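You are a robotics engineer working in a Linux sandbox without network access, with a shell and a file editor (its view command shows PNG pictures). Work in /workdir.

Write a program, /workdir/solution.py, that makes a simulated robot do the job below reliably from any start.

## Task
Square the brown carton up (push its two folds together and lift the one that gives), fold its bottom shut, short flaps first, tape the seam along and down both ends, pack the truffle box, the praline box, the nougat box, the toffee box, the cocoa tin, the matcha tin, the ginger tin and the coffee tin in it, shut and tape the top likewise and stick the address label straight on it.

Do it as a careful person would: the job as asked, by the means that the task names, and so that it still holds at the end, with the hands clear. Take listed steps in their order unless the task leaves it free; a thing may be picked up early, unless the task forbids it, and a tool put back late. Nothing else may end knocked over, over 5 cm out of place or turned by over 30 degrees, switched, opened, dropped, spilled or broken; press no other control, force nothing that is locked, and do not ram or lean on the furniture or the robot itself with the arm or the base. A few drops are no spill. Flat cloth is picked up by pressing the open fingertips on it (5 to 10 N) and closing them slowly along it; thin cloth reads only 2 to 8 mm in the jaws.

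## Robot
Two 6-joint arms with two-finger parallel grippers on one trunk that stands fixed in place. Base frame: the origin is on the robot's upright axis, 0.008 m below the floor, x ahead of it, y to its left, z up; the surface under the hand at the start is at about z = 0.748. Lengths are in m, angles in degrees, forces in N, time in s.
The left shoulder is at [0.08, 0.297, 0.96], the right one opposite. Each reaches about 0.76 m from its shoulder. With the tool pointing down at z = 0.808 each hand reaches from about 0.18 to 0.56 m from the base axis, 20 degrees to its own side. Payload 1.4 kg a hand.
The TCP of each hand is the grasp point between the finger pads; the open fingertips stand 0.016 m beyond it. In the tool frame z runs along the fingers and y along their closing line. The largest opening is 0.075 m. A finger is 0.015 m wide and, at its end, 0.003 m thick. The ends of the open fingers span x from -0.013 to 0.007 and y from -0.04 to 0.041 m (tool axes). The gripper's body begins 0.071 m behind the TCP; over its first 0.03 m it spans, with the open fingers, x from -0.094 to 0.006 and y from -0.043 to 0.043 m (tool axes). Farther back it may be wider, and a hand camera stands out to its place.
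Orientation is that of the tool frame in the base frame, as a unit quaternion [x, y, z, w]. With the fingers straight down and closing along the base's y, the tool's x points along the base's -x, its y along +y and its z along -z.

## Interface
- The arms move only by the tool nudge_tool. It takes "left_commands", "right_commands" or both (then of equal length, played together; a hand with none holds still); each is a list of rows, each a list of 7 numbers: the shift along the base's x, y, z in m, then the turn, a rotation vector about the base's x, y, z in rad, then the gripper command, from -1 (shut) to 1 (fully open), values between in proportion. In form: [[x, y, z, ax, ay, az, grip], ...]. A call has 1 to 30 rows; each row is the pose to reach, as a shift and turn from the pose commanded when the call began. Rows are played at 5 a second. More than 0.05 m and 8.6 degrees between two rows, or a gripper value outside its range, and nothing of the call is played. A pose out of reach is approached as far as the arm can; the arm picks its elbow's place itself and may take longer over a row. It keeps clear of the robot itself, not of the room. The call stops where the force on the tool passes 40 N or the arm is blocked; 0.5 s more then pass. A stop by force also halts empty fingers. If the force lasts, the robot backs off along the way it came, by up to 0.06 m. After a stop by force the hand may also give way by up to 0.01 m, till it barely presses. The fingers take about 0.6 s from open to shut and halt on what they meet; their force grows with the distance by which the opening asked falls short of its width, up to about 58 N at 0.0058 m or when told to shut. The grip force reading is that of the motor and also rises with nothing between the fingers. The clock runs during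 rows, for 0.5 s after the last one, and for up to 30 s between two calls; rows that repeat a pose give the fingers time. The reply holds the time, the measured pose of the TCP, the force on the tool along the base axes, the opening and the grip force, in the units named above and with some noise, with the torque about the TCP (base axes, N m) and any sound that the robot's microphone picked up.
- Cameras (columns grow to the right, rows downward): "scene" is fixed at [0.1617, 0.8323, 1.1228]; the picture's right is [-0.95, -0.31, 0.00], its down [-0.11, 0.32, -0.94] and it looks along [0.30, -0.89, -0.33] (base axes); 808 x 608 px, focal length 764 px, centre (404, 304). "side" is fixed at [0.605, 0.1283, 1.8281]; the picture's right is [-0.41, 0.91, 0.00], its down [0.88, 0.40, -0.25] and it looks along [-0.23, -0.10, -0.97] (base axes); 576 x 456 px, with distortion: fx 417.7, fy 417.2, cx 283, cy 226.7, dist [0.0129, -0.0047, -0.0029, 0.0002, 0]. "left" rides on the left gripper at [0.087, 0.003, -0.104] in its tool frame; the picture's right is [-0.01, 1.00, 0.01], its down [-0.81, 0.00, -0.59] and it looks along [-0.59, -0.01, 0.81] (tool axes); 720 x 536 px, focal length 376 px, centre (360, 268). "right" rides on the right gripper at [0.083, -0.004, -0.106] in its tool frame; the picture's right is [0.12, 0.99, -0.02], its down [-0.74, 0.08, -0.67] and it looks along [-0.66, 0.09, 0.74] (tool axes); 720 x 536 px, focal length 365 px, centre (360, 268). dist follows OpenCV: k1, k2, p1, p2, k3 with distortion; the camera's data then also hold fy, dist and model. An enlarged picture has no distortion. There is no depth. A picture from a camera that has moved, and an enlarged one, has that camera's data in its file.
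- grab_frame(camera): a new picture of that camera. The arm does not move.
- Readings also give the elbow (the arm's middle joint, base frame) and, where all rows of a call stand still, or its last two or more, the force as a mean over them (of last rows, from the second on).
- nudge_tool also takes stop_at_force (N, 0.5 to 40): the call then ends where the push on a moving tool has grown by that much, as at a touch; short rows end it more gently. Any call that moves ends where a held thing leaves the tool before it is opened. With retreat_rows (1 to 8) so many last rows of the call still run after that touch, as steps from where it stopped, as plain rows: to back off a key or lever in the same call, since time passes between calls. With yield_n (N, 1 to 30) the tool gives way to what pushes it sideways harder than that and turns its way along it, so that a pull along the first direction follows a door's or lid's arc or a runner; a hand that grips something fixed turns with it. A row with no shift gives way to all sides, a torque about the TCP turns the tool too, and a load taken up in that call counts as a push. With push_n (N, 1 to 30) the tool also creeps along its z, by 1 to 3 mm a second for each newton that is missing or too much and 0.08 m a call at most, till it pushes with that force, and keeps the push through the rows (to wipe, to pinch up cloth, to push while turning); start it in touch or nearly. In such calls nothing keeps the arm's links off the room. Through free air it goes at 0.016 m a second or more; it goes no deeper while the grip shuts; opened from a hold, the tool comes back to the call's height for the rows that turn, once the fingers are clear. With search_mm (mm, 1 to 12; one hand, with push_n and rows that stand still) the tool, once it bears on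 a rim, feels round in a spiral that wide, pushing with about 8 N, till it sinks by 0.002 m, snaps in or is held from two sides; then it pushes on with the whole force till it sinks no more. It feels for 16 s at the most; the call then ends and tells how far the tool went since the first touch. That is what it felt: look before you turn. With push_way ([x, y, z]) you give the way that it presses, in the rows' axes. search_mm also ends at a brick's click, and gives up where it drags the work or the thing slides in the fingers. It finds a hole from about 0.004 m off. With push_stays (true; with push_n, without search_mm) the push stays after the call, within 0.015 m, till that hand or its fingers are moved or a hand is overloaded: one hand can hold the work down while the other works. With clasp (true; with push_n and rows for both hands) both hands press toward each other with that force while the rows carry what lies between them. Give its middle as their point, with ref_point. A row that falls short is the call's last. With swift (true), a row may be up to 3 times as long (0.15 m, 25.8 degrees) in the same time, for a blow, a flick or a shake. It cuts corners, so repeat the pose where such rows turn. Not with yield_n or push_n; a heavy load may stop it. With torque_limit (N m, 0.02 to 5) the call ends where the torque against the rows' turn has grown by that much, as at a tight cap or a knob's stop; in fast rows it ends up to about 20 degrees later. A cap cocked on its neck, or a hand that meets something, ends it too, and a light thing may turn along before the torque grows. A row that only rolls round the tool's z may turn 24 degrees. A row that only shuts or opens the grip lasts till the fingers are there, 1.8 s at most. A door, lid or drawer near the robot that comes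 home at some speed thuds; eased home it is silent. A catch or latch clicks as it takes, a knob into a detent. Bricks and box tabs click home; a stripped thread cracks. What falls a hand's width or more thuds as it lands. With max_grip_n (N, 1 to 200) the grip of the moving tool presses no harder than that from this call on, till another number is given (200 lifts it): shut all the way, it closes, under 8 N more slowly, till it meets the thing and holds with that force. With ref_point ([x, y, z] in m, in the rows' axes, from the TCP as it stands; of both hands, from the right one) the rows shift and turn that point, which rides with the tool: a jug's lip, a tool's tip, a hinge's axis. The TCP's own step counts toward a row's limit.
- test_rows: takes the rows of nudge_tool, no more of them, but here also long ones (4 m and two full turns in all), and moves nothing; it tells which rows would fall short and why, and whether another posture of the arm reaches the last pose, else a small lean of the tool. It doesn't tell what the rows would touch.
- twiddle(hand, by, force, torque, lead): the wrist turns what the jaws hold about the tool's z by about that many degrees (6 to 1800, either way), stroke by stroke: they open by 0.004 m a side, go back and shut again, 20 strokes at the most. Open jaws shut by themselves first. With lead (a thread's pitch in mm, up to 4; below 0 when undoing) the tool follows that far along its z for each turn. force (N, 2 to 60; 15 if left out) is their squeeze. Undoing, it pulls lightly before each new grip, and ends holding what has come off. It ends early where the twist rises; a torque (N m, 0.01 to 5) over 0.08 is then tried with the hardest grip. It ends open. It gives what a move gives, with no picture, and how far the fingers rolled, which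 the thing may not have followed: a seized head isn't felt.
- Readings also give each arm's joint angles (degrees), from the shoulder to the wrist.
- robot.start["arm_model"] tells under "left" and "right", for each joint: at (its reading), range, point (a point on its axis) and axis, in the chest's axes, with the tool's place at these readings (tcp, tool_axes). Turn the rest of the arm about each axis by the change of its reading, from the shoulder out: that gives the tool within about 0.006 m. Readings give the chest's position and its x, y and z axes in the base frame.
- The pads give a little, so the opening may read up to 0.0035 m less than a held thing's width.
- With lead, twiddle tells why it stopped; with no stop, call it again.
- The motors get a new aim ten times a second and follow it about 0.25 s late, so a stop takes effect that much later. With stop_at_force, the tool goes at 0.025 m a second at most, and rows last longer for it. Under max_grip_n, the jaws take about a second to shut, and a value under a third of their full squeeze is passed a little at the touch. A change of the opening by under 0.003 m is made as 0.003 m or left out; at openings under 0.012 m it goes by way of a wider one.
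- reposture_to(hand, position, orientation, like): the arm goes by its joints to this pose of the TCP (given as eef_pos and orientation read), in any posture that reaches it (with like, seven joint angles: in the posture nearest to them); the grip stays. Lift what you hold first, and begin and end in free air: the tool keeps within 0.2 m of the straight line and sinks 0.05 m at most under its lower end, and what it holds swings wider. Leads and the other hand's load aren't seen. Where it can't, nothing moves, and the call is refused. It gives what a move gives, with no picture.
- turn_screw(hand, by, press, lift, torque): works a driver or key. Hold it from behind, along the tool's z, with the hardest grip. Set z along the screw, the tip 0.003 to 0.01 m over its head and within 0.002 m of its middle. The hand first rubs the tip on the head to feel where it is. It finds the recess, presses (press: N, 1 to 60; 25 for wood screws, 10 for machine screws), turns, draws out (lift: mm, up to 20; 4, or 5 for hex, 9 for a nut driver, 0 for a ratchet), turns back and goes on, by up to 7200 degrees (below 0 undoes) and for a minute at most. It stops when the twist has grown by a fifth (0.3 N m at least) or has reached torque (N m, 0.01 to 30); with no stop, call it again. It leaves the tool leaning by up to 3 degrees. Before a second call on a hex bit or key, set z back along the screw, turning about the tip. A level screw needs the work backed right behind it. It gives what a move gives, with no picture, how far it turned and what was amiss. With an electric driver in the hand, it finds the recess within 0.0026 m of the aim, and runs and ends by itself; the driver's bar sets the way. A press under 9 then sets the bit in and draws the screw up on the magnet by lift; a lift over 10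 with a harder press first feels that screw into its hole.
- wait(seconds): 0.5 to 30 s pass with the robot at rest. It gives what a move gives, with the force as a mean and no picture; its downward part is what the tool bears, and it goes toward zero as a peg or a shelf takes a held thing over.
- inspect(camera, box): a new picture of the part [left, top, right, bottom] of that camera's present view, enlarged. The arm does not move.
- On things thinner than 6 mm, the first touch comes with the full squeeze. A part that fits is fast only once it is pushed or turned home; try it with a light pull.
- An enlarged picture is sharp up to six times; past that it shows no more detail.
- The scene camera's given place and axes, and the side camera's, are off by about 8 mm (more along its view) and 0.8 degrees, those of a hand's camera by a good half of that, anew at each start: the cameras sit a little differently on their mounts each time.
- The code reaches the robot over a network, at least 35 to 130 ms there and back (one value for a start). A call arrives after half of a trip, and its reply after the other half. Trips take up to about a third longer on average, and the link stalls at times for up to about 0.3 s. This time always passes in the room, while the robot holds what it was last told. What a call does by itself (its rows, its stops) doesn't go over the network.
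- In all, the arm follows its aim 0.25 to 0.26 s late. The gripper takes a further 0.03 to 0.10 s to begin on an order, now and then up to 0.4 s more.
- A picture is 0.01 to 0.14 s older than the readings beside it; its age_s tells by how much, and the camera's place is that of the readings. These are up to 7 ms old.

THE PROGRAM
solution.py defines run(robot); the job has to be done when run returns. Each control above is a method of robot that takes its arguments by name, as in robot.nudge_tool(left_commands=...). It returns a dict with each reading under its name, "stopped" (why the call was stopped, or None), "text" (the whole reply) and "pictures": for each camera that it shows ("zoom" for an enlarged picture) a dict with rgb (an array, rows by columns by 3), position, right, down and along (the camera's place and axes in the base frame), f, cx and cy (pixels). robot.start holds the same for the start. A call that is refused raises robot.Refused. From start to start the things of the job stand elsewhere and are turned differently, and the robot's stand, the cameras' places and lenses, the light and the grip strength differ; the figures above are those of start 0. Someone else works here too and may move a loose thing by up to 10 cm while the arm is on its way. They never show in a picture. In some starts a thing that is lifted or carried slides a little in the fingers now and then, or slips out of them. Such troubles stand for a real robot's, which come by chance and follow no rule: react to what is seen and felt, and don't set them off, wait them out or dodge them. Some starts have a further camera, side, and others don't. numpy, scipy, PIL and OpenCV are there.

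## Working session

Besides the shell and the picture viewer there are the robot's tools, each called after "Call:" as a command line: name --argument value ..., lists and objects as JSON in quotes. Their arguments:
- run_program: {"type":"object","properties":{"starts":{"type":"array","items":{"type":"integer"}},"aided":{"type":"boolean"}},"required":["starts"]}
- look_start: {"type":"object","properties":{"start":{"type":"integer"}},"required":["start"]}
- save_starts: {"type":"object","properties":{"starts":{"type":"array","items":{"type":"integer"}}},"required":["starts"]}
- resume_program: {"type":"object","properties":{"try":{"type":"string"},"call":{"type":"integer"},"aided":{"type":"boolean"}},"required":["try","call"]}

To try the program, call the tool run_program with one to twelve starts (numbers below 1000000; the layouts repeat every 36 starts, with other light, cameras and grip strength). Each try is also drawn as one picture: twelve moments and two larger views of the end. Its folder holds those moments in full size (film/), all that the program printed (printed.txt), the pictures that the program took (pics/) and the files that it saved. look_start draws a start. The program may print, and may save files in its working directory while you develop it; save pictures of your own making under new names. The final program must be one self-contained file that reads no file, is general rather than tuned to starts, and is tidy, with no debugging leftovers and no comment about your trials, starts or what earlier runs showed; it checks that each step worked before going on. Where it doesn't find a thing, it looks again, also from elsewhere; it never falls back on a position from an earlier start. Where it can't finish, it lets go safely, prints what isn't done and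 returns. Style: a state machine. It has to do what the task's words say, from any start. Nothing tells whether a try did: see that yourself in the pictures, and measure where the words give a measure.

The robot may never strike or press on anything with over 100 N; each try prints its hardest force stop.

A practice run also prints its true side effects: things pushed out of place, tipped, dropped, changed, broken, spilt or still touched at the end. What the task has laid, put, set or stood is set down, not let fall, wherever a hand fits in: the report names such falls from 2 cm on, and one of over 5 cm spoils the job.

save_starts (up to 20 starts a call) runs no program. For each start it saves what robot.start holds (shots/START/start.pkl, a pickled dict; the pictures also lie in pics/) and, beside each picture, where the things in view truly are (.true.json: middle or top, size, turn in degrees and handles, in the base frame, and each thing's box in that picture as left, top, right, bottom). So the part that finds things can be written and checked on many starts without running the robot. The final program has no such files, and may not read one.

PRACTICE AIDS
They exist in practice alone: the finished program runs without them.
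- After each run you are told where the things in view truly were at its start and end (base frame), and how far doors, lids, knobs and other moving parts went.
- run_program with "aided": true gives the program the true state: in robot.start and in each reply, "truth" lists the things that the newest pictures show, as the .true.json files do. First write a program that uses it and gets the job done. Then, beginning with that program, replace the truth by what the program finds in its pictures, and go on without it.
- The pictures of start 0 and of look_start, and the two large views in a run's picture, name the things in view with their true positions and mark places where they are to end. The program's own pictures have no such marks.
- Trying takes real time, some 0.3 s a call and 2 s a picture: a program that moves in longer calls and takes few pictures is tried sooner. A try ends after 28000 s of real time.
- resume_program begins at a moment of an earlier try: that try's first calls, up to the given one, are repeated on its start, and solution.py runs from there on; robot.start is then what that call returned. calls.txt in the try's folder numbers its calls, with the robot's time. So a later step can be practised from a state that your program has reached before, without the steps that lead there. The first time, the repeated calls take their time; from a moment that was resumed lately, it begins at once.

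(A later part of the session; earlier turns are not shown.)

```bash
cd /workdir; cat src/91_job.py
```

```text
# ---------------------------------------------------------------- the job

class Job(Worker):
    """The state machine. Each state does one step, or finds it done, and names the next state."""
    STEPS = ('squaring the carton', 'folding its bottom', 'taping its bottom', 'packing the goods', 'folding its top',
             'taping its top', 'sticking the label on')
    WAY_OUT = {'give_up': 'clear_hands', 'return_gun': 'clear_hands', 'clear_hands': None}

    def __init__(self, robot):
        super().__init__(robot)
        self.state, self.done, self.visits, self.failures = 'survey', 0, Counter(), Counter()
        self.resume, self.given_up, self.creased, self.jams, self.near_enough = None, False, {}, 0, {}

    @property
    def stage(self):
        """What visits and failures are counted by."""
        return self.state, self.done, sum(good.packed for good in self.goods)

    def care(self, usual):
        """1 for the usual number of visits to a state, and less as it has to make do."""
        return np.interp(self.visits[self.stage], (usual, usual + 6), (1, .1))

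    def observe(self):
        carton, self.likely = self.see_carton(*self.likely), []
        return carton

    @property
    def place(self):
        """Where the carton is to stand for the step at hand."""
        return self.places[np.clip(self.done - 2, 0, 2)]

    @property
    def beyond(self):
        """A little past that place if the carton is near it, since it trails the hands on a short way."""
        carton, place = self.carton, self.place
        shift, turn = (place.foot - carton.foot) * (1, 1, 0), wrap(place.pose.yaw - carton.pose.yaw, 180)
        near = abs(turn) < 15 and not carton.lying
        return carton.placed(place.foot + near * np.clip(shift, -.003, .003), place.pose.yaw + near * np.clip(turn, -2, 2))

    def fitness(self, care):
        """What the carton's place is judged by before it is folded: at first by the taping too."""
        return self.fit_for_shutting if care > .6 else self.fit_for_folding

    def set_right(self, fitness, care):
        """Bring the carton back to its place if it has strayed too far: by a long flap while one stands. Tells whether it had."""
        if fitness(self.carton) > .35 * care * fitness(self.place):
            return False
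        if min(self.carton.folds[side] for side in SIDES) < 20:
            self.carry_toward(self.beyond, care)
        else:
            self.slide(self.beyond)
        self.observe()
        return True

    def survey(self):
        """Find everything. If the left hand saw the carton from one side only, the goods serve to adjust it, too."""
        views, swing = self.calibrate()
        missing = self.find_all(views)
        goods = [good for good in self.goods if good not in missing]
        if swing < 25 and goods:
            views += self.tour(self.left, np.mean([good.pose.p for good in goods], 0) + Z * Good.HEIGHT, (.22, .3, .38), 8)
            self.adjust(views, self.carton, goods)
            missing = self.find_all(views)
        for thing in missing:
            arm = self.left if isinstance(thing, Good) else self.right
            self.search(thing, arm, self.carton.foot + self.table.pose.R @ (.05, arm.side * .33, 0))
        return 'prepare'

    def prepare(self):
        """While the carton lies flat, put the gun and the goods out of the way of the work."""
        self.places = [self.work_place(Carton(closed=closed), packing) for closed, packing in ((False, False), (True, True), (True, False))]
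        zone = self.course()
        self.reserved = np.vstack([zone, zone_of(*self.places, wider=.06)])
        if self.make_room(zone, needed=False):
            return 'prepare'
        if not self.gun_turned:
            self.turn_gun(zone)
        for good in self.goods:
            if good in self.in_the_way(zone):
                self.park_good(good, zone)
        return 'square'

    def square(self):
        carton = self.observe()
        if not carton.lying or carton.corner > 45:
            return 'stand'
        place = self.squaring_place(self.care(2))
        if place is carton:
            self.open_up(1.25 + .15 * min(self.failures[self.stage], 2))
        else:
            self.slide(place)
        return 'square'

    def stand(self):
        """Bring the carton upright and square to where it can be shut."""
        carton, care = self.carton, self.care(4)
        if carton.lying and carton.corner < 45:
            return 'square'
        square = not carton.lying and abs(carton.corner - 90) < 10 - 4 * care
        if square and self.fitness(care)(carton) > .5 * care * self.fitness(care)(self.place):
            self.done, self.creased, self.jams = max(self.done, 1), {}, 0
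            return 'fold'
        if carton.lying or carton.closed or not self.true_up(self.place):
            self.carry_toward(self.beyond, care)
        self.observe()
        return 'stand'

    def proud_flap(self):
        """The short flap that may be in the long ones' way: one that could not be squeezed home, after jams each in turn."""
        ends = sorted(ENDS, key=lambda side: -self.creased.get(side, 0))
        doubtful = self.jams or self.creased.get(ends[0], 0) > PROUD
        return ends[self.jams // 2 % 2] if doubtful and self.failures[self.stage] < 3 else None

    def fold(self):
        carton = self.carton
        if carton.lying:
            return 'stand'
        if self.set_right(self.fitness(self.care(9)), self.care(9)):
            return 'fold'
        standing = [side for side, fold in carton.folds.items() if fold < (45 if side in ENDS else 36)]
        fresh = [side for side in ENDS if side not in self.creased and max(carton.folds[long] for long in SIDES) < 10]
        if standing and standing[0] in ENDS:
            self.bend(standing[0])
        elif fresh:
            self.creased[fresh[0]] = self.crease(fresh[0], .012 if carton.closed or self.jams else .017)
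        elif not standing:
            self.done = 5 if carton.closed else 2
            return 'tape'
        else:
            return self.fold_long(*standing)
        self.observe()
        return 'fold'

    def fold_long(self, side, second=None):
        """If a long flap of the empty carton jams, the short ones are first squeezed once more."""
        self.bend(side, second and self.proud_flap())
        if self.observe().folds[side] < 36:
            self.creased, self.jams = self.creased if self.carton.closed or self.jams else {}, self.jams + 1
        return 'fold'

    def tape(self):
        if self.set_right(self.fit_for_taping, self.care(1)):
            return 'tape'
        self.make_room(zone_of(taping_plan().best(self.right, self.carton.pose, self.fixed())))
        if self.gun_step(self.gun.pose, True).merit <= 0:
            self.turn_gun()
        self.take_gun(True)
        self.roll_tape(.01 + .002 * min(self.failures[self.stage], 5))
        self.lay_gun(self.gun.pose)
        return 'check_tape'

    def check_tape(self):
        carton = self.observe()
        if min(carton.folds[side] for side in SIDES) < 78:
            return 'fold'
        if self.bare_spots():
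            print('The tape is missing in places.')
            if self.visits[self.stage] < 3 + self.failures[('tape', *self.stage[1:])]:
                return 'tape'
        self.done = 6 if carton.closed else 3
        return 'label' if carton.closed else 'gather'

    def gather(self):
        """Fetch the far goods while the carton is not in the arm's way."""
        zone = zone_of(self.place, wider=.02)
        good = next((good for good in self.by_distance(self.waiting()) if self.remoteness(good.pose.p) > max(
            self.near_enough.get(good, .52), self.remoteness_aside(good, zone) + .04)), None)
        if not good or self.visits[self.stage] > 18 or self.failures[self.stage] > 3:
            self.review_goods()
            return 'turn_over'
        before = good.pose.p
        self.shift_good(good, zone)
        self.near_enough[good] = .61 if norm(good.pose.p - before) > .008 else np.inf
        return 'gather'

    def turn_over(self):
        if self.observe().closed:
            return 'set_up'
        self.tip_over(self.place)
        return 'turn_over'

    def set_up(self):
        """Bring the carton, open end up, to where it can be packed."""
        care = self.care(3)
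        if not self.carton.lying and self.fit_for_packing(self.carton) > .65 * care * self.fit_for_packing(self.place):
            return 'pack'
        self.carry_toward(self.place, care)
        self.observe()
        return 'set_up'

    def pack(self):
        outside = [good for good in self.goods if not good.packed]
        if not outside:
            self.observe()
            self.done = 4
            return 'stand'
        place = PLACES[-len(outside)]
        goods = self.by_distance(good for good in outside if isinstance(good, place[0]))
        merits = {tilt: self.packing(self.carton, place, tilt).merit for tilt in tilts(place)}
        if max(merits.values()) <= 0:
            return 'set_up'
        for beside in PLACES[:-len(outside)] if self.blocked[place] else ():
            if beside[:2] == (Box, place[1]):
                aims = self.enter(beside, max(merits, key=merits.get), 0)
                self.thread(aims[:4])
                self.shove(aims)
        choices = [(merit, (good, tilt)) for tilt, merit in merits.items() if merit > .6 * max(merits.values())
                   for good in goods if not good.lying]
        choice = pick_best(choices, lambda choice, least: self.picking(self.left, *choice, OFF_MIDDLE, least=max(least, .3)).merit)
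        if choice:
            self.stow(choice[0], place, choice[1])
        else:
            self.shift_good(goods[0])
        return 'pack'

    def label(self):
        merit, *how = self.labelling(self.observe())
        if merit < (.72 if self.visits[self.stage] < 3 else .1) and not self.right.held:
            goal = self.sliding_goal(self.carton, lambda goal, least: self.labelling(goal, least / .6)[0] * .6, 2)
            if self.labelling(goal)[0] > merit * 1.2:
                self.slide(goal)
                return 'label'
        check(how, 'the hands cannot bring the label to the carton')
        self.stick_label(*how)
        carton, label = self.observe(), Label('label')
        check(label.refine(self.views, carton.pose @ how[3]), 'the label is not on the carton')
        if abs(wrap(label.pose.yaw - carton.pose.yaw, 180)) > 8:
            print('The label is stuck on askew.')
        self.done = 7
        return 'return_gun'

    @property
    def gun_is_back(self):
        home = self.gun_home
        return not home or not self.right.held and norm(self.gun.pose.p - home.p) < .04 and angle(self.gun.pose.R, home.R) < 23

    def return_gun(self):
        if self.gun_is_back:
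            return 'clear_hands'
        (pose, merit), now, way = self.home_for_gun(self.carton), self.gun.pose, (self.gun_home.p - self.gun.pose.p) * .92
        if not self.right.held and angle(now.R, self.gun_home.R) < 20 and self.towing(now, way).merit > .2:
            self.tow_gun(way)
        elif not self.right.held and self.gun_step(now, False).merit <= 0:
            self.turn_gun()
        elif merit > .3 * self.care(2):
            if not self.right.held:
                self.take_gun(False)
            self.lay_gun(pose)
            self.confirm(self.gun, self.right)
        else:
            self.slide(self.sliding_goal(self.observe(), lambda goal, _: self.home_for_gun(goal)[1] * 1.5))
            self.observe()
        return 'return_gun'

    def clear_hands(self):
        self.travel({arm: raised(arm, arm.side * 30) for arm in self.arms if not arm.held}, self.blocks(), Arm.FULL)
        return None

    def draw_back(self):
        """After a trouble: take all force off, let go of what is not carried, and raise the hands."""
        for arm in self.arms:
            arm.relax()
            arm.aim, arm.busy = Aim(arm.pose), False
        self.go({arm: arm.aim.exerting(opening=None if arm.held else min(arm.width + .02, Arm.FULL)) for arm in self.arms}, hold=5)
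        for arm in self.arms:
            if arm.held and arm.width < arm.held.WIDTHS[0]:
                arm.held.upset = True
                self.release(arm, arm.width + .02)
            start, other = arm.aim.pose, self.other(arm).balls()
            least = min(gap_between(arm.balls(), other)[0] - .005, -.005)
            way = list(takewhile(lambda pose: arm.reach(pose) > 0 and gap_between(arm.balls(arm.solve(pose)[0]), other)[0] > least, (
                start.back(.02 * (not arm.held)) + Z * z for z in np.linspace(0, max(TABLE_ABOUT + .22 - start.p[2], .05), 9))))
            if way:
                self.go({arm: way}, speed=.07)
        return 'take_stock' if self.table and not self.given_up else self.resume

    def unload(self):
        for arm in self.arms:
            if isinstance(arm.held, Good):
                self.set_good_aside(arm)

    def take_stock(self):
        self.unload()
        self.observe()
        if self.right.held is self.gun:
            self.lay_gun(self.gun.pose)
        elif self.gun.upset and self.gun.pose and not self.right.held:
            self.search(self.gun, self.right, self.gun.pose.p)
            self.gun.upset = False
        self.review_goods()
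        return self.resume

    def give_up(self):
        """Put down whatever the hands hold."""
        self.unload()
        if self.right.held is self.gun:
            self.lay_gun(self.gun.pose)
        return 'return_gun' if self.table else None

    def step(self):
        """Do one state. One that fails is taken up again; one that keeps failing leads to the way out."""
        state, stage = self.state, self.stage
        self.visits[stage] += 1
        try:
            check(self.visits[stage] < 30, 'there is no headway')
            self.state = getattr(self, state)()
        except Exception as trouble:
            print(f'{state}: {trouble}')
            self.failures[stage] += 1
            if state not in ('draw_back', 'take_stock'):
                self.resume = 'check_tape' if state == 'tape' else state
            if self.failures[stage] > 8:
                self.resume, self.given_up = self.resume and self.WAY_OUT.get(self.resume, 'give_up'), True
            self.state = self.resume if state == 'draw_back' else 'draw_back'

    def run(self):
        while self.state:
            self.step()
        left = self.STEPS[self.done:] + ('putting the tape gun back',) * (not self.gun_is_back)
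        print('Not done: ' + ', '.join(left) + '.' if left else 'The carton is packed, taped and labelled.')


def run(robot):
    Job(robot).run()
```

```bash
cd /workdir; cat src/8_moving.py
```

```text
# ---------------------------------------------------------------- moving things about

CROWDED = .58


def gap_to(points, radii, blocks):
    return min((block.distance(points) - radii).min() for block in blocks)


def zone_of(*parts, wider=0.):
    """Balls (x, y, z, radius) for the room that cartons and steps take."""
    return np.vstack([np.column_stack([part.swept[0][0], part.swept[1] - .02]) if isinstance(part, Step)
                      else np.pad(part.points(), ((0, 0), (0, 1)), constant_values=.008 + wider) for part in parts])


def between(a, b, share, lift=0.):
    """The carton part of the way from one rest to another, with its lowest edge so high over the table."""
    yaw, roll = a.pose.yaw + wrap(b.pose.yaw - a.pose.yaw) * share, 90 * (a.lying + (int(b.lying) - a.lying) * share)
    carton = a.changed(tip_at(a.middle + (b.middle - a.middle) * share, rot(Z, yaw) @ rot(X, roll), vec(0, 0, -WALL / 2)))
    return a.changed(carton.pose + Z * (a.foot[2] + lift - carton.foot[2]))


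class Mover(Cell):
    """Takes, carries and puts down the goods, the gun and the carton."""

    def __init__(self, robot):
        super().__init__(robot)
        self.gun_home, self.gun_taken, self.gun_turned, self.roller = None, None, False, None
        self.places, self.reserved, self.blocked = [], NOWHERE, Counter()

    def grid(self, xs, ys, step=.02):
        points = np.array([(x, y, self.table.z) for x in np.arange(*xs, step) for y in np.arange(*ys, step)])
        return points[self.table.inside(points) > 0]

    def surroundings(self):
        """What the carton and the hands have to keep clear of; the goods can be put aside."""
        return self.fixed() + (self.gun.blocks() if self.gun_turned and not self.right.held else [])

    def room_for(self, carton):
        points = carton.points()
        return min((self.table.inside(points).min() + .035) / .04, gap_to(points, 0, self.surroundings()[1:] + ROBOT) / .025, 1)

    def in_the_way(self, zone):
        return [thing for thing in self.loose() if gap_to(zone[:, :3], zone[:, 3], thing.blocks()) < .008]

    def remoteness(self, points):
        """How far points are from the left arm's base."""
        return np.linalg.norm((points - self.left.chain.base)[..., :2], axis=-1)

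    def by_distance(self, things):
        return sorted(things, key=lambda thing: self.remoteness(thing.pose.p))

    def make_room(self, zone, needed=True):
        """Put aside what stands in a zone; if it is not needed yet, only as much as there is room for. Tells whether it moved anything."""
        moved = False
        for thing in self.by_distance(self.in_the_way(zone)):
            if thing is self.gun:
                self.turn_gun(zone)
            elif self.remoteness_aside(thing, zone) < CROWDED:
                self.shift_good(thing, zone)
            elif not self.park_good(thing, zone):
                if not needed:
                    continue
                self.shift_good(thing, zone)
            moved = True
        return moved

    def grasp(self, thing, step, opening, force):
        arm = step.arm
        self.approach(step, opening=opening)
        slip = self.confirm(thing, arm)
        above, there = (aim.within(slip) for aim in step.aims)
        self.go({arm: [above, there]}, speed=.07, hold=1)
        self.settle(arm, tolerance=.002, tries=3)
        check(norm(arm.lag()) < .007, f'the hand does not get down to the {thing.name}')
        self.jaws(arm, 0, hold=5, max_grip_n=force)
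        check(thing.WIDTHS[0] < arm.width < thing.WIDTHS[1], f'the {thing.name} is not in the jaws')
        arm.held, arm.grip = thing, thing.pose.inv() @ there.pose

    def lift(self, arm):
        self.back_off({arm: Z * .04 - arm.aim.pose.R[:, 2] * .015}, .06)
        check(arm.width > arm.held.WIDTHS[0], f'the {arm.held.name} slipped from the jaws')

    def lower_good(self, step):
        """Bring a good down to just over the table, and up again if it meets something before."""
        arm, (above, end) = step.arm, step.aims
        self.approach(step)
        self.go({arm: end + Z * .007}, speed=.08, hold=1)
        if arm.lag()[2] < -.011:
            self.go({arm: above})
            self.unknown.append(Block(end.pose @ arm.grip.inv(), (.03, .03, .02)))
            raise Trouble(f'something lies where the {arm.held.name} is to go')
        self.settle(arm, tries=2)

    def lower_gun(self, step):
        """A gun that has sagged in the jaws touches early. They then ease, so that it swings back."""
        arm, (above, end) = step.arm, step.aims
        self.move(arm, above.pose, None, step.swept)
        for aim in (above, end + Z * .025, end + Z * .007):
            self.go({arm: aim}, speed=.08, hold=1)
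            if arm.lag()[2] < -.006 and norm(arm.lag()) > .012:
                self.jaws(arm, 0, hold=5, max_grip_n=6)

    def release(self, arm, opening):
        thing, pose = arm.held, arm.pose @ arm.grip.inv()
        thing.pose, arm.held = flat((*pose.p[:2], self.table.z), pose.yaw), None
        self.go({arm: arm.aim.exerting(opening=opening)}, hold=3)

    def put_down(self, step, opening):
        arm = step.arm
        (self.lower_gun if arm.held is self.gun else self.lower_good)(step)
        self.go({arm: step.aims[-1].exerting(-Z * (arm.held.WEIGHT + .8))}, speed=.03, hold=1)
        self.release(arm, opening)
        self.back_off({arm: Z * .07})

    # the goods

    def picking(self, arm, good, tilt, short=0., askew=False, least=0.):
        return picking_plan(good.square, tilt, short, askew).best(arm, good.pose, self.blocks(good), None, least)

    def take_good(self, good, step):
        askew = good.square and abs(wrap(bearing(step.aims[1].pose.R[:, 1]) - good.pose.yaw, 90)) > 5
        self.grasp(good, step, Arm.FULL if askew else .064, 10)

    def take_anyhow(self, arm, good, slant):
        """Take a good by the best grip that this hand finds, so that it can be stood upright if that can be. Tells whether it did."""
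        step = righting_plan().best(arm, good.pose, self.blocks(good), None, .2) if good.lying else Step()
        if step.merit > 0:
            self.take_good(good, step)
            arm.grip, good.lying = Good.ON_SIDE.inv() @ arm.grip, False
            return True
        grips = [(1 - abs(tilt - slant) / 100 - short * 15, (tilt, short, not good.lying))
                 for tilt in (0, 15, 30, 40, 46, -16, -28) for short in {0, .006 * (tilt < 40)}]
        grip = pick_best(grips, lambda grip, least: self.picking(arm, good, *grip, max(least, .15)).merit)
        if grip:
            self.take_good(good, self.picking(arm, good, *grip))
        return bool(grip)

    def drag_good(self, good):
        top = good.pose.p + Z * (2 * Good.ON_SIDE.p[2] if good.lying else Good.HEIGHT)
        step = finest(dragging_plan().best(arm, flat(top, bearing(top - arm.chain.base)), self.blocks(good)) for arm in self.arms)
        check(step.merit > 0, f'the hands cannot get at the {good.name}')
        self.approach(step, opening=0)
        arm, slip = step.arm, self.confirm(good, step.arm) @ top - top
        slip = max((slip, slip / 2, slip * 0), key=lambda slip: min(arm.reach(step.aims[1].pose + slip), 1))
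        above, on, near = (aim + slip for aim in step.aims)
        self.go({arm: [above, on]}, speed=.04, hold=2)
        self.go({arm: [near, near.exerting() + Z * .03]}, speed=.03, hold=1)
        self.relocate(good, arm, good.pose + (near.pose.p - on.pose.p) * .7)

    def shift_good(self, good, zone=NOWHERE):
        """Put a good out of the way and handy for the left hand. One too far for it is passed on by the right hand, or drawn nearer."""
        far = self.remoteness_aside(good, zone) > .53 or self.putting(self.left, good, good_grip(0), zone).merit <= 0
        slants = {self.left: 40 * far, self.right: 0}
        arm = next((arm for arm in self.arms if not arm.held and self.take_anyhow(arm, good, slants[arm])), None)
        if arm:
            self.lift(arm)
            self.set_good_aside(arm, zone if arm is self.left else NOWHERE)
        else:
            self.drag_good(good)

    def park_good(self, good, zone):
        """Once the gun has its place, the right hand may keep a good on its own side till there is room for it. Tells whether it did."""
        arm = self.right
        taken = self.gun_turned and self.putting(arm, good, good_grip(30), zone, -1).merit > 0 and self.take_anyhow(arm, good, 30)
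        if taken:
            self.lift(arm)
            self.set_good_aside(arm, zone, -1)
        return taken

    def spots_aside(self, good, zone, side=1):
        """Free spots for a good outside a zone, on the left side of the table or on the right, each with its worth."""
        spots = self.grid((.2, .72), (-.1, .75) if side > 0 else (-.9, -.45), .015)
        spots = spots[self.carton.halo().distance(spots) > 0]
        off = np.abs(self.remoteness(spots * (1, side, 1)) - (.35 if side > 0 else .48))
        free = np.min([block.distance(spots + Z * .02) for block in self.blocks(good)[1:] + ROBOT], 0)
        worth = np.min([(free - .036) / .03, (self.table.inside(spots) - .035) / .02, (self.clearance(zone)(spots) - .044) / .02], 0)
        worth = np.clip(worth, 0, 1) * np.maximum(1 - (off / .14) ** 2, .16 - off / 2)
        worth *= np.clip((self.clearance(self.reserved)(spots) - .03) / .025, .4, 1)
        return [(w, spot) for w, spot in zip(worth, spots) if w > 0]

    def remoteness_aside(self, good, zone):
        """How far off the best spot for a good is."""
        return max(((worth, self.remoteness(spot)) for worth, spot in self.spots_aside(good, zone)), default=(0, np.inf))[1]

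    def putting(self, arm, good, grip, zone, side=1):
        """The step by which a hand with this grip sets a good down in the best spot."""
        plan = Plan([(good.lying * abs(yaw - 180) / 30, [Aim(flat(Z * z, yaw) @ grip) for z in (.05, 0)]) for yaw in range(0, 360, 15)], .064)
        blocks = self.blocks(good)
        spot = pick_best([(worth, flat(spot, bearing(spot - arm.chain.base))) for worth, spot in self.spots_aside(good, zone, side)],
                         lambda spot, least: plan.best(arm, spot, blocks, None, least).merit)
        return plan.best(arm, spot, blocks) if spot else Step()

    def set_good_aside(self, arm, zone=NOWHERE, side=1):
        step = self.putting(arm, arm.held, arm.grip, zone, side)
        check(step.merit > 0, f'there is no room to put the {arm.held.name} aside')
        self.put_down(step, min(arm.width + .018, Arm.FULL))

    def clearance(self, zone):
        """A function that tells how far points on the table are from the low part of a zone."""
        free, origin = np.ones(CELLS.shape[:2], np.uint8), CELLS[0, 0, :2]
        for x, y, _, radius in (zone[zone[:, 2] - zone[:, 3] < self.table.z + .08] - (*origin, 0, 0)) / CELL:
            cv2.circle(free, (round(y), round(x)), round(radius), 0, -1)
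        far = cv2.distanceTransform(free, cv2.DIST_L2, 5) * CELL
        return lambda points: far[tuple(np.moveaxis(np.clip((points[..., :2] - origin) / CELL + .5, 0, vec(*far.shape) - 1).astype(int), -1, 0))]

    # the tape gun

    def gun_step(self, pose, reverse, cartons=()):
        return gun_plan(reverse).best(self.right, pose, self.blocks(self.gun) + [block for carton in cartons for block in carton.blocks()])

    def take_gun(self, reverse):
        step = self.gun_step(self.gun.pose, reverse)
        check(step.merit > 0, 'the hand cannot get at the tape gun')
        self.grasp(self.gun, step, .045, 200)
        self.gun_home, self.gun_taken = self.gun_home or self.gun.pose, self.gun_taken or self.gun.pose
        self.roller = self.see_roller() if reverse else None
        self.lift(self.right)

    def see_roller(self):
        """Where in the tool's frame the roller of the gripped gun is seen to be."""
        arm, view = self.right, self.look(self.right)
        hand = arm.pose
        fit = max((Fit(lambda x: self.gun.solids(hand @ twist(x) @ arm.grip.inv()), (0, 0, 0, 0, sag, 0), (.003, .001, .003, .01, .12, .01),
                       [view], (40, 28, 18, 12, 8, 5, 4, 3)) for sag in (0, -.1, .1)), key=lambda fit: fit.share)
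        return twist(fit.x) @ arm.grip.inv() @ Gun.ROLLER

    def towing(self, start, shift, least=0.):
        """The step that draws the gun over the table. Its way may be as tight as its start is."""
        blocks, frames = self.blocks(self.gun), [start + shift * share for share in (0, 0, 0, 0, .5, 1)]
        first, *gaps = (gap_to(balls[:, :3], balls[:, 3], blocks[1:]) for balls in (self.gun.balls(start + shift * i / 7) for i in range(8)))
        room = min((min(gaps) - min(first - .008, 0)) / .015, (self.table.inside(frames[-1] @ Gun.BALANCE) - .03) / .02)
        step = towing_plan().best(self.right, frames, blocks, None, least) if room > least else Step()
        step.merit = min(step.merit, room)
        return step

    def tow_gun(self, shift):
        arm, gun = self.right, self.gun
        step = self.towing(gun.pose, shift)
        check(step.merit > 0, 'the hand cannot draw the tape gun along')
        self.approach(step, opening=0)
        slip = self.confirm(gun, arm)
        self.gun_home, aims = self.gun_home or gun.pose, [aim.within(slip) for aim in step.aims]
        self.go({arm: aims[1:4]}, speed=.04, hold=1)
        self.go({arm: [aim.exerting(aim.force + unit(shift) * 2.5) for aim in aims[3:]]}, speed=.04, hold=1)
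        guess = gun.pose + (shift - arm.lag() * (1, 1, 0))
        self.back_off({arm: Z * .06})
        self.relocate(gun, arm, guess)

    def free_gun(self, grips):
        """Draw the gun to the nearest place where the hand gets at its handle with one of these grips."""
        def merit(choice, least):
            way, far, start = heading(choice[0]), choice[1], self.gun.pose
            value = max(min(self.gun_step(start + way * (far - short), reverse).merit for short in (0, .008)) for reverse in grips)
            return min(value, self.towing(start, way * far, least).merit) if value > least else value

        choice = pick_best([(1 - far * 3, (way, far)) for way, far in product(range(0, 360, 6), np.geomspace(.02, .25, 16))], merit, .5)
        check(choice, 'the hand cannot get at the tape gun')
        self.tow_gun(heading(choice[0]) * choice[1])

    def gun_spot(self, zone, grips):
        """A free place for the gun in which the hand reaches it with these grips."""
        blocks, gun, choices = self.blocks(self.gun)[1:] + ROBOT, self.gun, []
        handles, needed, wanted = self.grid((.16, .6), (-.8, .1), .015), self.clearance(zone), self.clearance(self.reserved)
        for yaw in range(-180, 180, 8):
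            R = rot(Z, yaw)
            places = handles - R @ vec(-.03, 0, 0)
            reach = np.min([self.right.chain.solve_all(places + R @ grip.p + Z * z, np.tile(R @ grip.R, (len(places), 1, 1)))[1]
                            for grip in map(gun_grip, grips) for z in (0, .06)], 0)
            places, reach = places[reach > 4], reach[reach > 4]
            centres = places[:, None] + gun.BALLS[:, :3] @ R.T
            free = np.min([(block.distance(centres) - gun.BALLS[:, 3]).min(1) for block in blocks], 0)
            worth = np.min([np.minimum(reach / 16, 1), (free - .004) / .02, (self.table.inside(centres[:, :15]).min(1) - .01) / .03,
                            ((needed(centres) - gun.BALLS[:, 3]).min(1) - .012) / .025], 0)
            worth *= np.clip((wanted(centres) - gun.BALLS[:, 3]).min(1) / .025, .3, 1)
            worth *= 1 - np.linalg.norm(places - gun.pose.p, axis=1) * .4 - (places[:, 1] + .8) * .4
            choices += [(w, Pose(place, R)) for w, place in zip(worth, places) if w > 0]
        return pick_best(choices, lambda pose, _: min(self.gun_step(pose, reverse, self.places).merit for reverse in grips))

    def turn_gun(self, zone=NOWHERE):
        """Lay the gun where it can be taken either way round, or at least out of the way."""
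        turned = self.gun_spot(zone, (False, True))
        spot, grips = turned or self.gun_spot(zone, (False,)), (False, True)[:1 + bool(turned)]
        check(spot, 'there is no room to lay the tape gun')
        if all(self.gun_step(self.gun.pose, reverse).merit <= .1 for reverse in grips):
            self.free_gun(grips)
        self.take_gun(max(grips, key=lambda reverse: min(self.gun_step(self.gun.pose, reverse).merit, .1)))
        self.lay_gun(spot)
        self.gun_turned = bool(turned)

    def home_for_gun(self, carton):
        """The gun's own place, one close by that the hand has more room at, or the one it was drawn to; and its merit with the carton here."""
        blocks, column = self.fixed() + carton.blocks(), [Block(flat(carton.foot, carton.pose.yaw), (LONG / 2, SHORT / 2, 1))]

        def merit(pose, least=0.):
            balls = self.gun.balls(pose)
            room = min(gap_to(balls[:, :3], balls[:, 3], column) / .04, gap_to(balls[:, :3], balls[:, 3], blocks[1:]) / .01)
            return min(room, gun_plan(False).best(self.right, pose, blocks, None, least).merit) if room > least else 0

        pose = pick_best([(1 - norm((x, y)) * 20 - abs(turn) / 50, self.gun_home @ flat((x, y, 0), turn)) for x, y, turn in product(
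            (-.01, 0, .01, .02, .03), (-.01, 0, .01), (-16, -8, 0, 8, 16))] + [(.05, self.gun_taken or self.gun_home)], merit, .6)
        return pose, merit(pose) if pose else 0

    def lay_gun(self, pose):
        arm = self.right
        self.put_down(Step(1, arm, [Aim(pose @ arm.grip + Z * z) for z in (.045, 0)], arm.hand()), .045)

    # the carton

    def carrying(self, carton, goal, least=0.):
        """The best pinch of a flap by which the carton gets to a goal, and the carton on that way."""
        leads = (20, 20, 20, 20, 16, 10, 0) if carton.lying else (0,) * 5
        shares = np.linspace(0, 1, len(leads))
        stages = [between(carton, goal, share, .008 * carton.lying * (0 < share < 1)) for share in shares]
        blocks, frames = self.surroundings(), [stage.pose for stage in stages[:1] + stages]
        room = min(min(gap_to(stage.points(), 0, blocks[1:] + ROBOT) for stage in stages[1:]) / .015, 1)
        if room <= least:
            return Step(), stages
        step = finest(pinch_plan(side, round(carton.corner), leads).best(arm, frames, blocks, None, least)
                      for arm in self.arms for side in (('back',) if carton.lying else SIDES + ENDS * carton.closed)
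                      if abs(carton.folds[side]) < 25)
        step.merit = min(step.merit, room)
        return step, stages

    def goal_toward(self, carton, target):
        """Where to stand the carton next: at the target if one carry gets it there, else as near as can be."""
        choices = [(1 - abs(wrap(yaw - carton.pose.yaw)) / 900, (target.foot, yaw)) for yaw in (target.pose.yaw, target.pose.yaw + 180)]
        choices += [(.45 - norm(foot - target.foot) - abs(wrap(yaw - target.pose.yaw, 180)) / 500, (foot, yaw))
                    for foot in self.grid((.28, .58), (-.2, .2), .04) for yaw in carton.pose.yaw + np.arange(-60, 61, 20)]

        def merit(choice, least):
            goal = carton.placed(*choice)
            room = self.room_for(goal)
            return room if room <= least else min(room, self.carrying(carton, goal, least)[0].merit)

        choice = pick_best(choices, merit, .7)
        return choice and carton.placed(*choice)

    def fit_for_standing(self, carton, target, least=0.):
        """How well a lying carton can be stood up, at best right at the target."""
        goals = ((1, target.foot, target.pose.yaw), (.7, carton.foot + carton.pose.R[:, 2] * .03, carton.pose.yaw))
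        return max(worth * self.carrying(carton, carton.placed(foot, yaw), least)[0].merit for worth, foot, yaw in goals)

    def sliding(self, start, goal, least=0.):
        frames = [flat(carton.foot, carton.pose.yaw) for carton in (between(start, goal, share) for share in (0, 0, 0, 0, .25, .5, .75, 1))]
        blocks = self.table.blocks(.011) + self.surroundings()[1:]
        shape = round(start.corner), start.lying, start.closed, *(round(fold / 45) * 45 for fold in start.folds.values())
        if start.collapsed:
            pairs = [[pressing_plan(arm.side, middle) for arm in self.arms] for middle in (0, -.09, .09)]
        else:
            pairs = [[sliding_plan(arm.side, arm.side * across, *shape) for arm in self.arms] for across in ((0,) if start.lying else (1, -1))]
        return max(([plan.best(arm, frames, blocks, None, least) for plan, arm in zip(pair, self.arms)] for pair in pairs),
                   key=lambda steps: min(step.merit for step in steps))

    def sliding_goal(self, start, fitness, scope=1, wish=None):
        """A fit place to which both hands can slide the carton, as near as can be to its start or to a wish."""
        wish = wish or start

        def merit(choice, least):
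            goal = start.placed(*choice, start.lying)
            value = self.room_for(goal)
            if value > least:
                value = min(value, fitness(goal, least))
            return min(value, *(step.merit * 1.5 for step in self.sliding(start, goal, least / 1.5))) if value > least else value

        choice = pick_best([(1 - (norm(foot - wish.foot) * 2 + abs(turn) / 150) / scope, (foot, wish.pose.yaw + turn))
                            for foot in self.grid((.34, .56), (-.16, .2), .03 * scope) for turn in range(-30 * scope, 16, 15)], merit, .6)
        check(choice, 'there is no room to slide the carton to')
        return start.placed(*choice, start.lying)

    def next_rest(self, carton, target, care=1.):
        """Where the carton goes next on its way to a target, and the steps and stages of that move."""
        merit = self.fit_for_standing(carton, target) if carton.lying else 1
        if merit < .4 * care:
            goal = self.sliding_goal(carton, lambda goal, least: self.fit_for_standing(goal, target, least / .75) * .75)
            if merit < .2 or self.fit_for_standing(goal, target) > merit * 1.2:
                return goal, self.sliding(carton, goal), [between(carton, goal, share) for share in (.3, .6, 1)]
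        goal = self.goal_toward(carton, target)
        check(goal, 'the hands cannot carry the carton from where it is')
        step, stages = self.carrying(carton, goal)
        return goal, [step], stages[1:]

    def slide(self, goal):
        """Take the carton between both hands and slide it over the table."""
        steps = self.sliding(self.carton, goal)
        check(min(step.merit for step in steps) > 0, 'the hands cannot slide the carton')
        self.make_room(zone_of(*steps, goal, between(self.carton, goal, .5)))
        self.approach(*steps, opening=0 if goal.lying else .04)
        self.confirm_carton()
        self.carton, self.likely = goal, [self.carton]
        self.go({step.arm: step.aims[1:4] for step in steps}, speed=.04, hold=1)
        self.go({step.arm: step.aims[4:] for step in steps}, speed=.05, spin=15, hold=1)
        if goal.collapsed:
            return self.back_off(dict.fromkeys(self.arms, Z * .035))
        inward = {arm: unit(arm.aim.force * (1, 1, 0)) for arm in self.arms}
        for _ in range(0 if goal.lying else 2):
            give = np.mean([arm.lag() @ inward[arm] for arm in self.arms])
            for arm in self.arms:
                arm.urge((arm.lag() - inward[arm] * give) * (.8, .8, 0))
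            self.play({arm: [arm.aim] * 2 for arm in self.arms})
        self.back_off({arm: Z * .01 - inward[arm] * (.025 if goal.lying else .035) for arm in self.arms})

    def pinch(self, *steps):
        self.approach(*steps, opening=.045)
        self.confirm_carton()
        self.go({step.arm: step.aims[1] for step in steps}, speed=.06, hold=1)
        self.settle(*(step.arm for step in steps), tolerance=.003)
        for arm in (step.arm for step in steps):
            if self.carton.lying:
                self.nip(arm, arm.aim + Z * .045 * norm(arm.aim.pose.R[:2, 1]))
            else:
                self.jaws(arm, 0, hold=4, max_grip_n=200)
            check(arm.width < .008, 'the flap is not in the jaws')

    def unpinch(self, *arms):
        self.go({arm: arm.aim.exerting(opening=.035) for arm in arms}, hold=3)
        self.back_off({arm: Z * .03 - arm.aim.pose.R[:, 2] * .03 for arm in arms}, .06)

    def carry_toward(self, target, care):
        """Take the carton by a flap and stand it at the target, or else bring it nearer to that."""
        goal, steps, stages = self.next_rest(self.carton, target, care)
        if goal.lying:
            return self.slide(goal)
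        step, = steps
        self.make_room(zone_of(step, *stages))
        self.pinch(step)
        self.carton, self.likely = goal.facing(target.pose.yaw), [self.carton]
        stopped = self.go({step.arm: step.aims[2:]}, speed=.07, spin=20, hold=2)
        self.settle(step.arm, tolerance=.004, tries=1)
        self.unpinch(step.arm)
        check(not stopped, f'the carton was not carried all the way: {stopped}')
```

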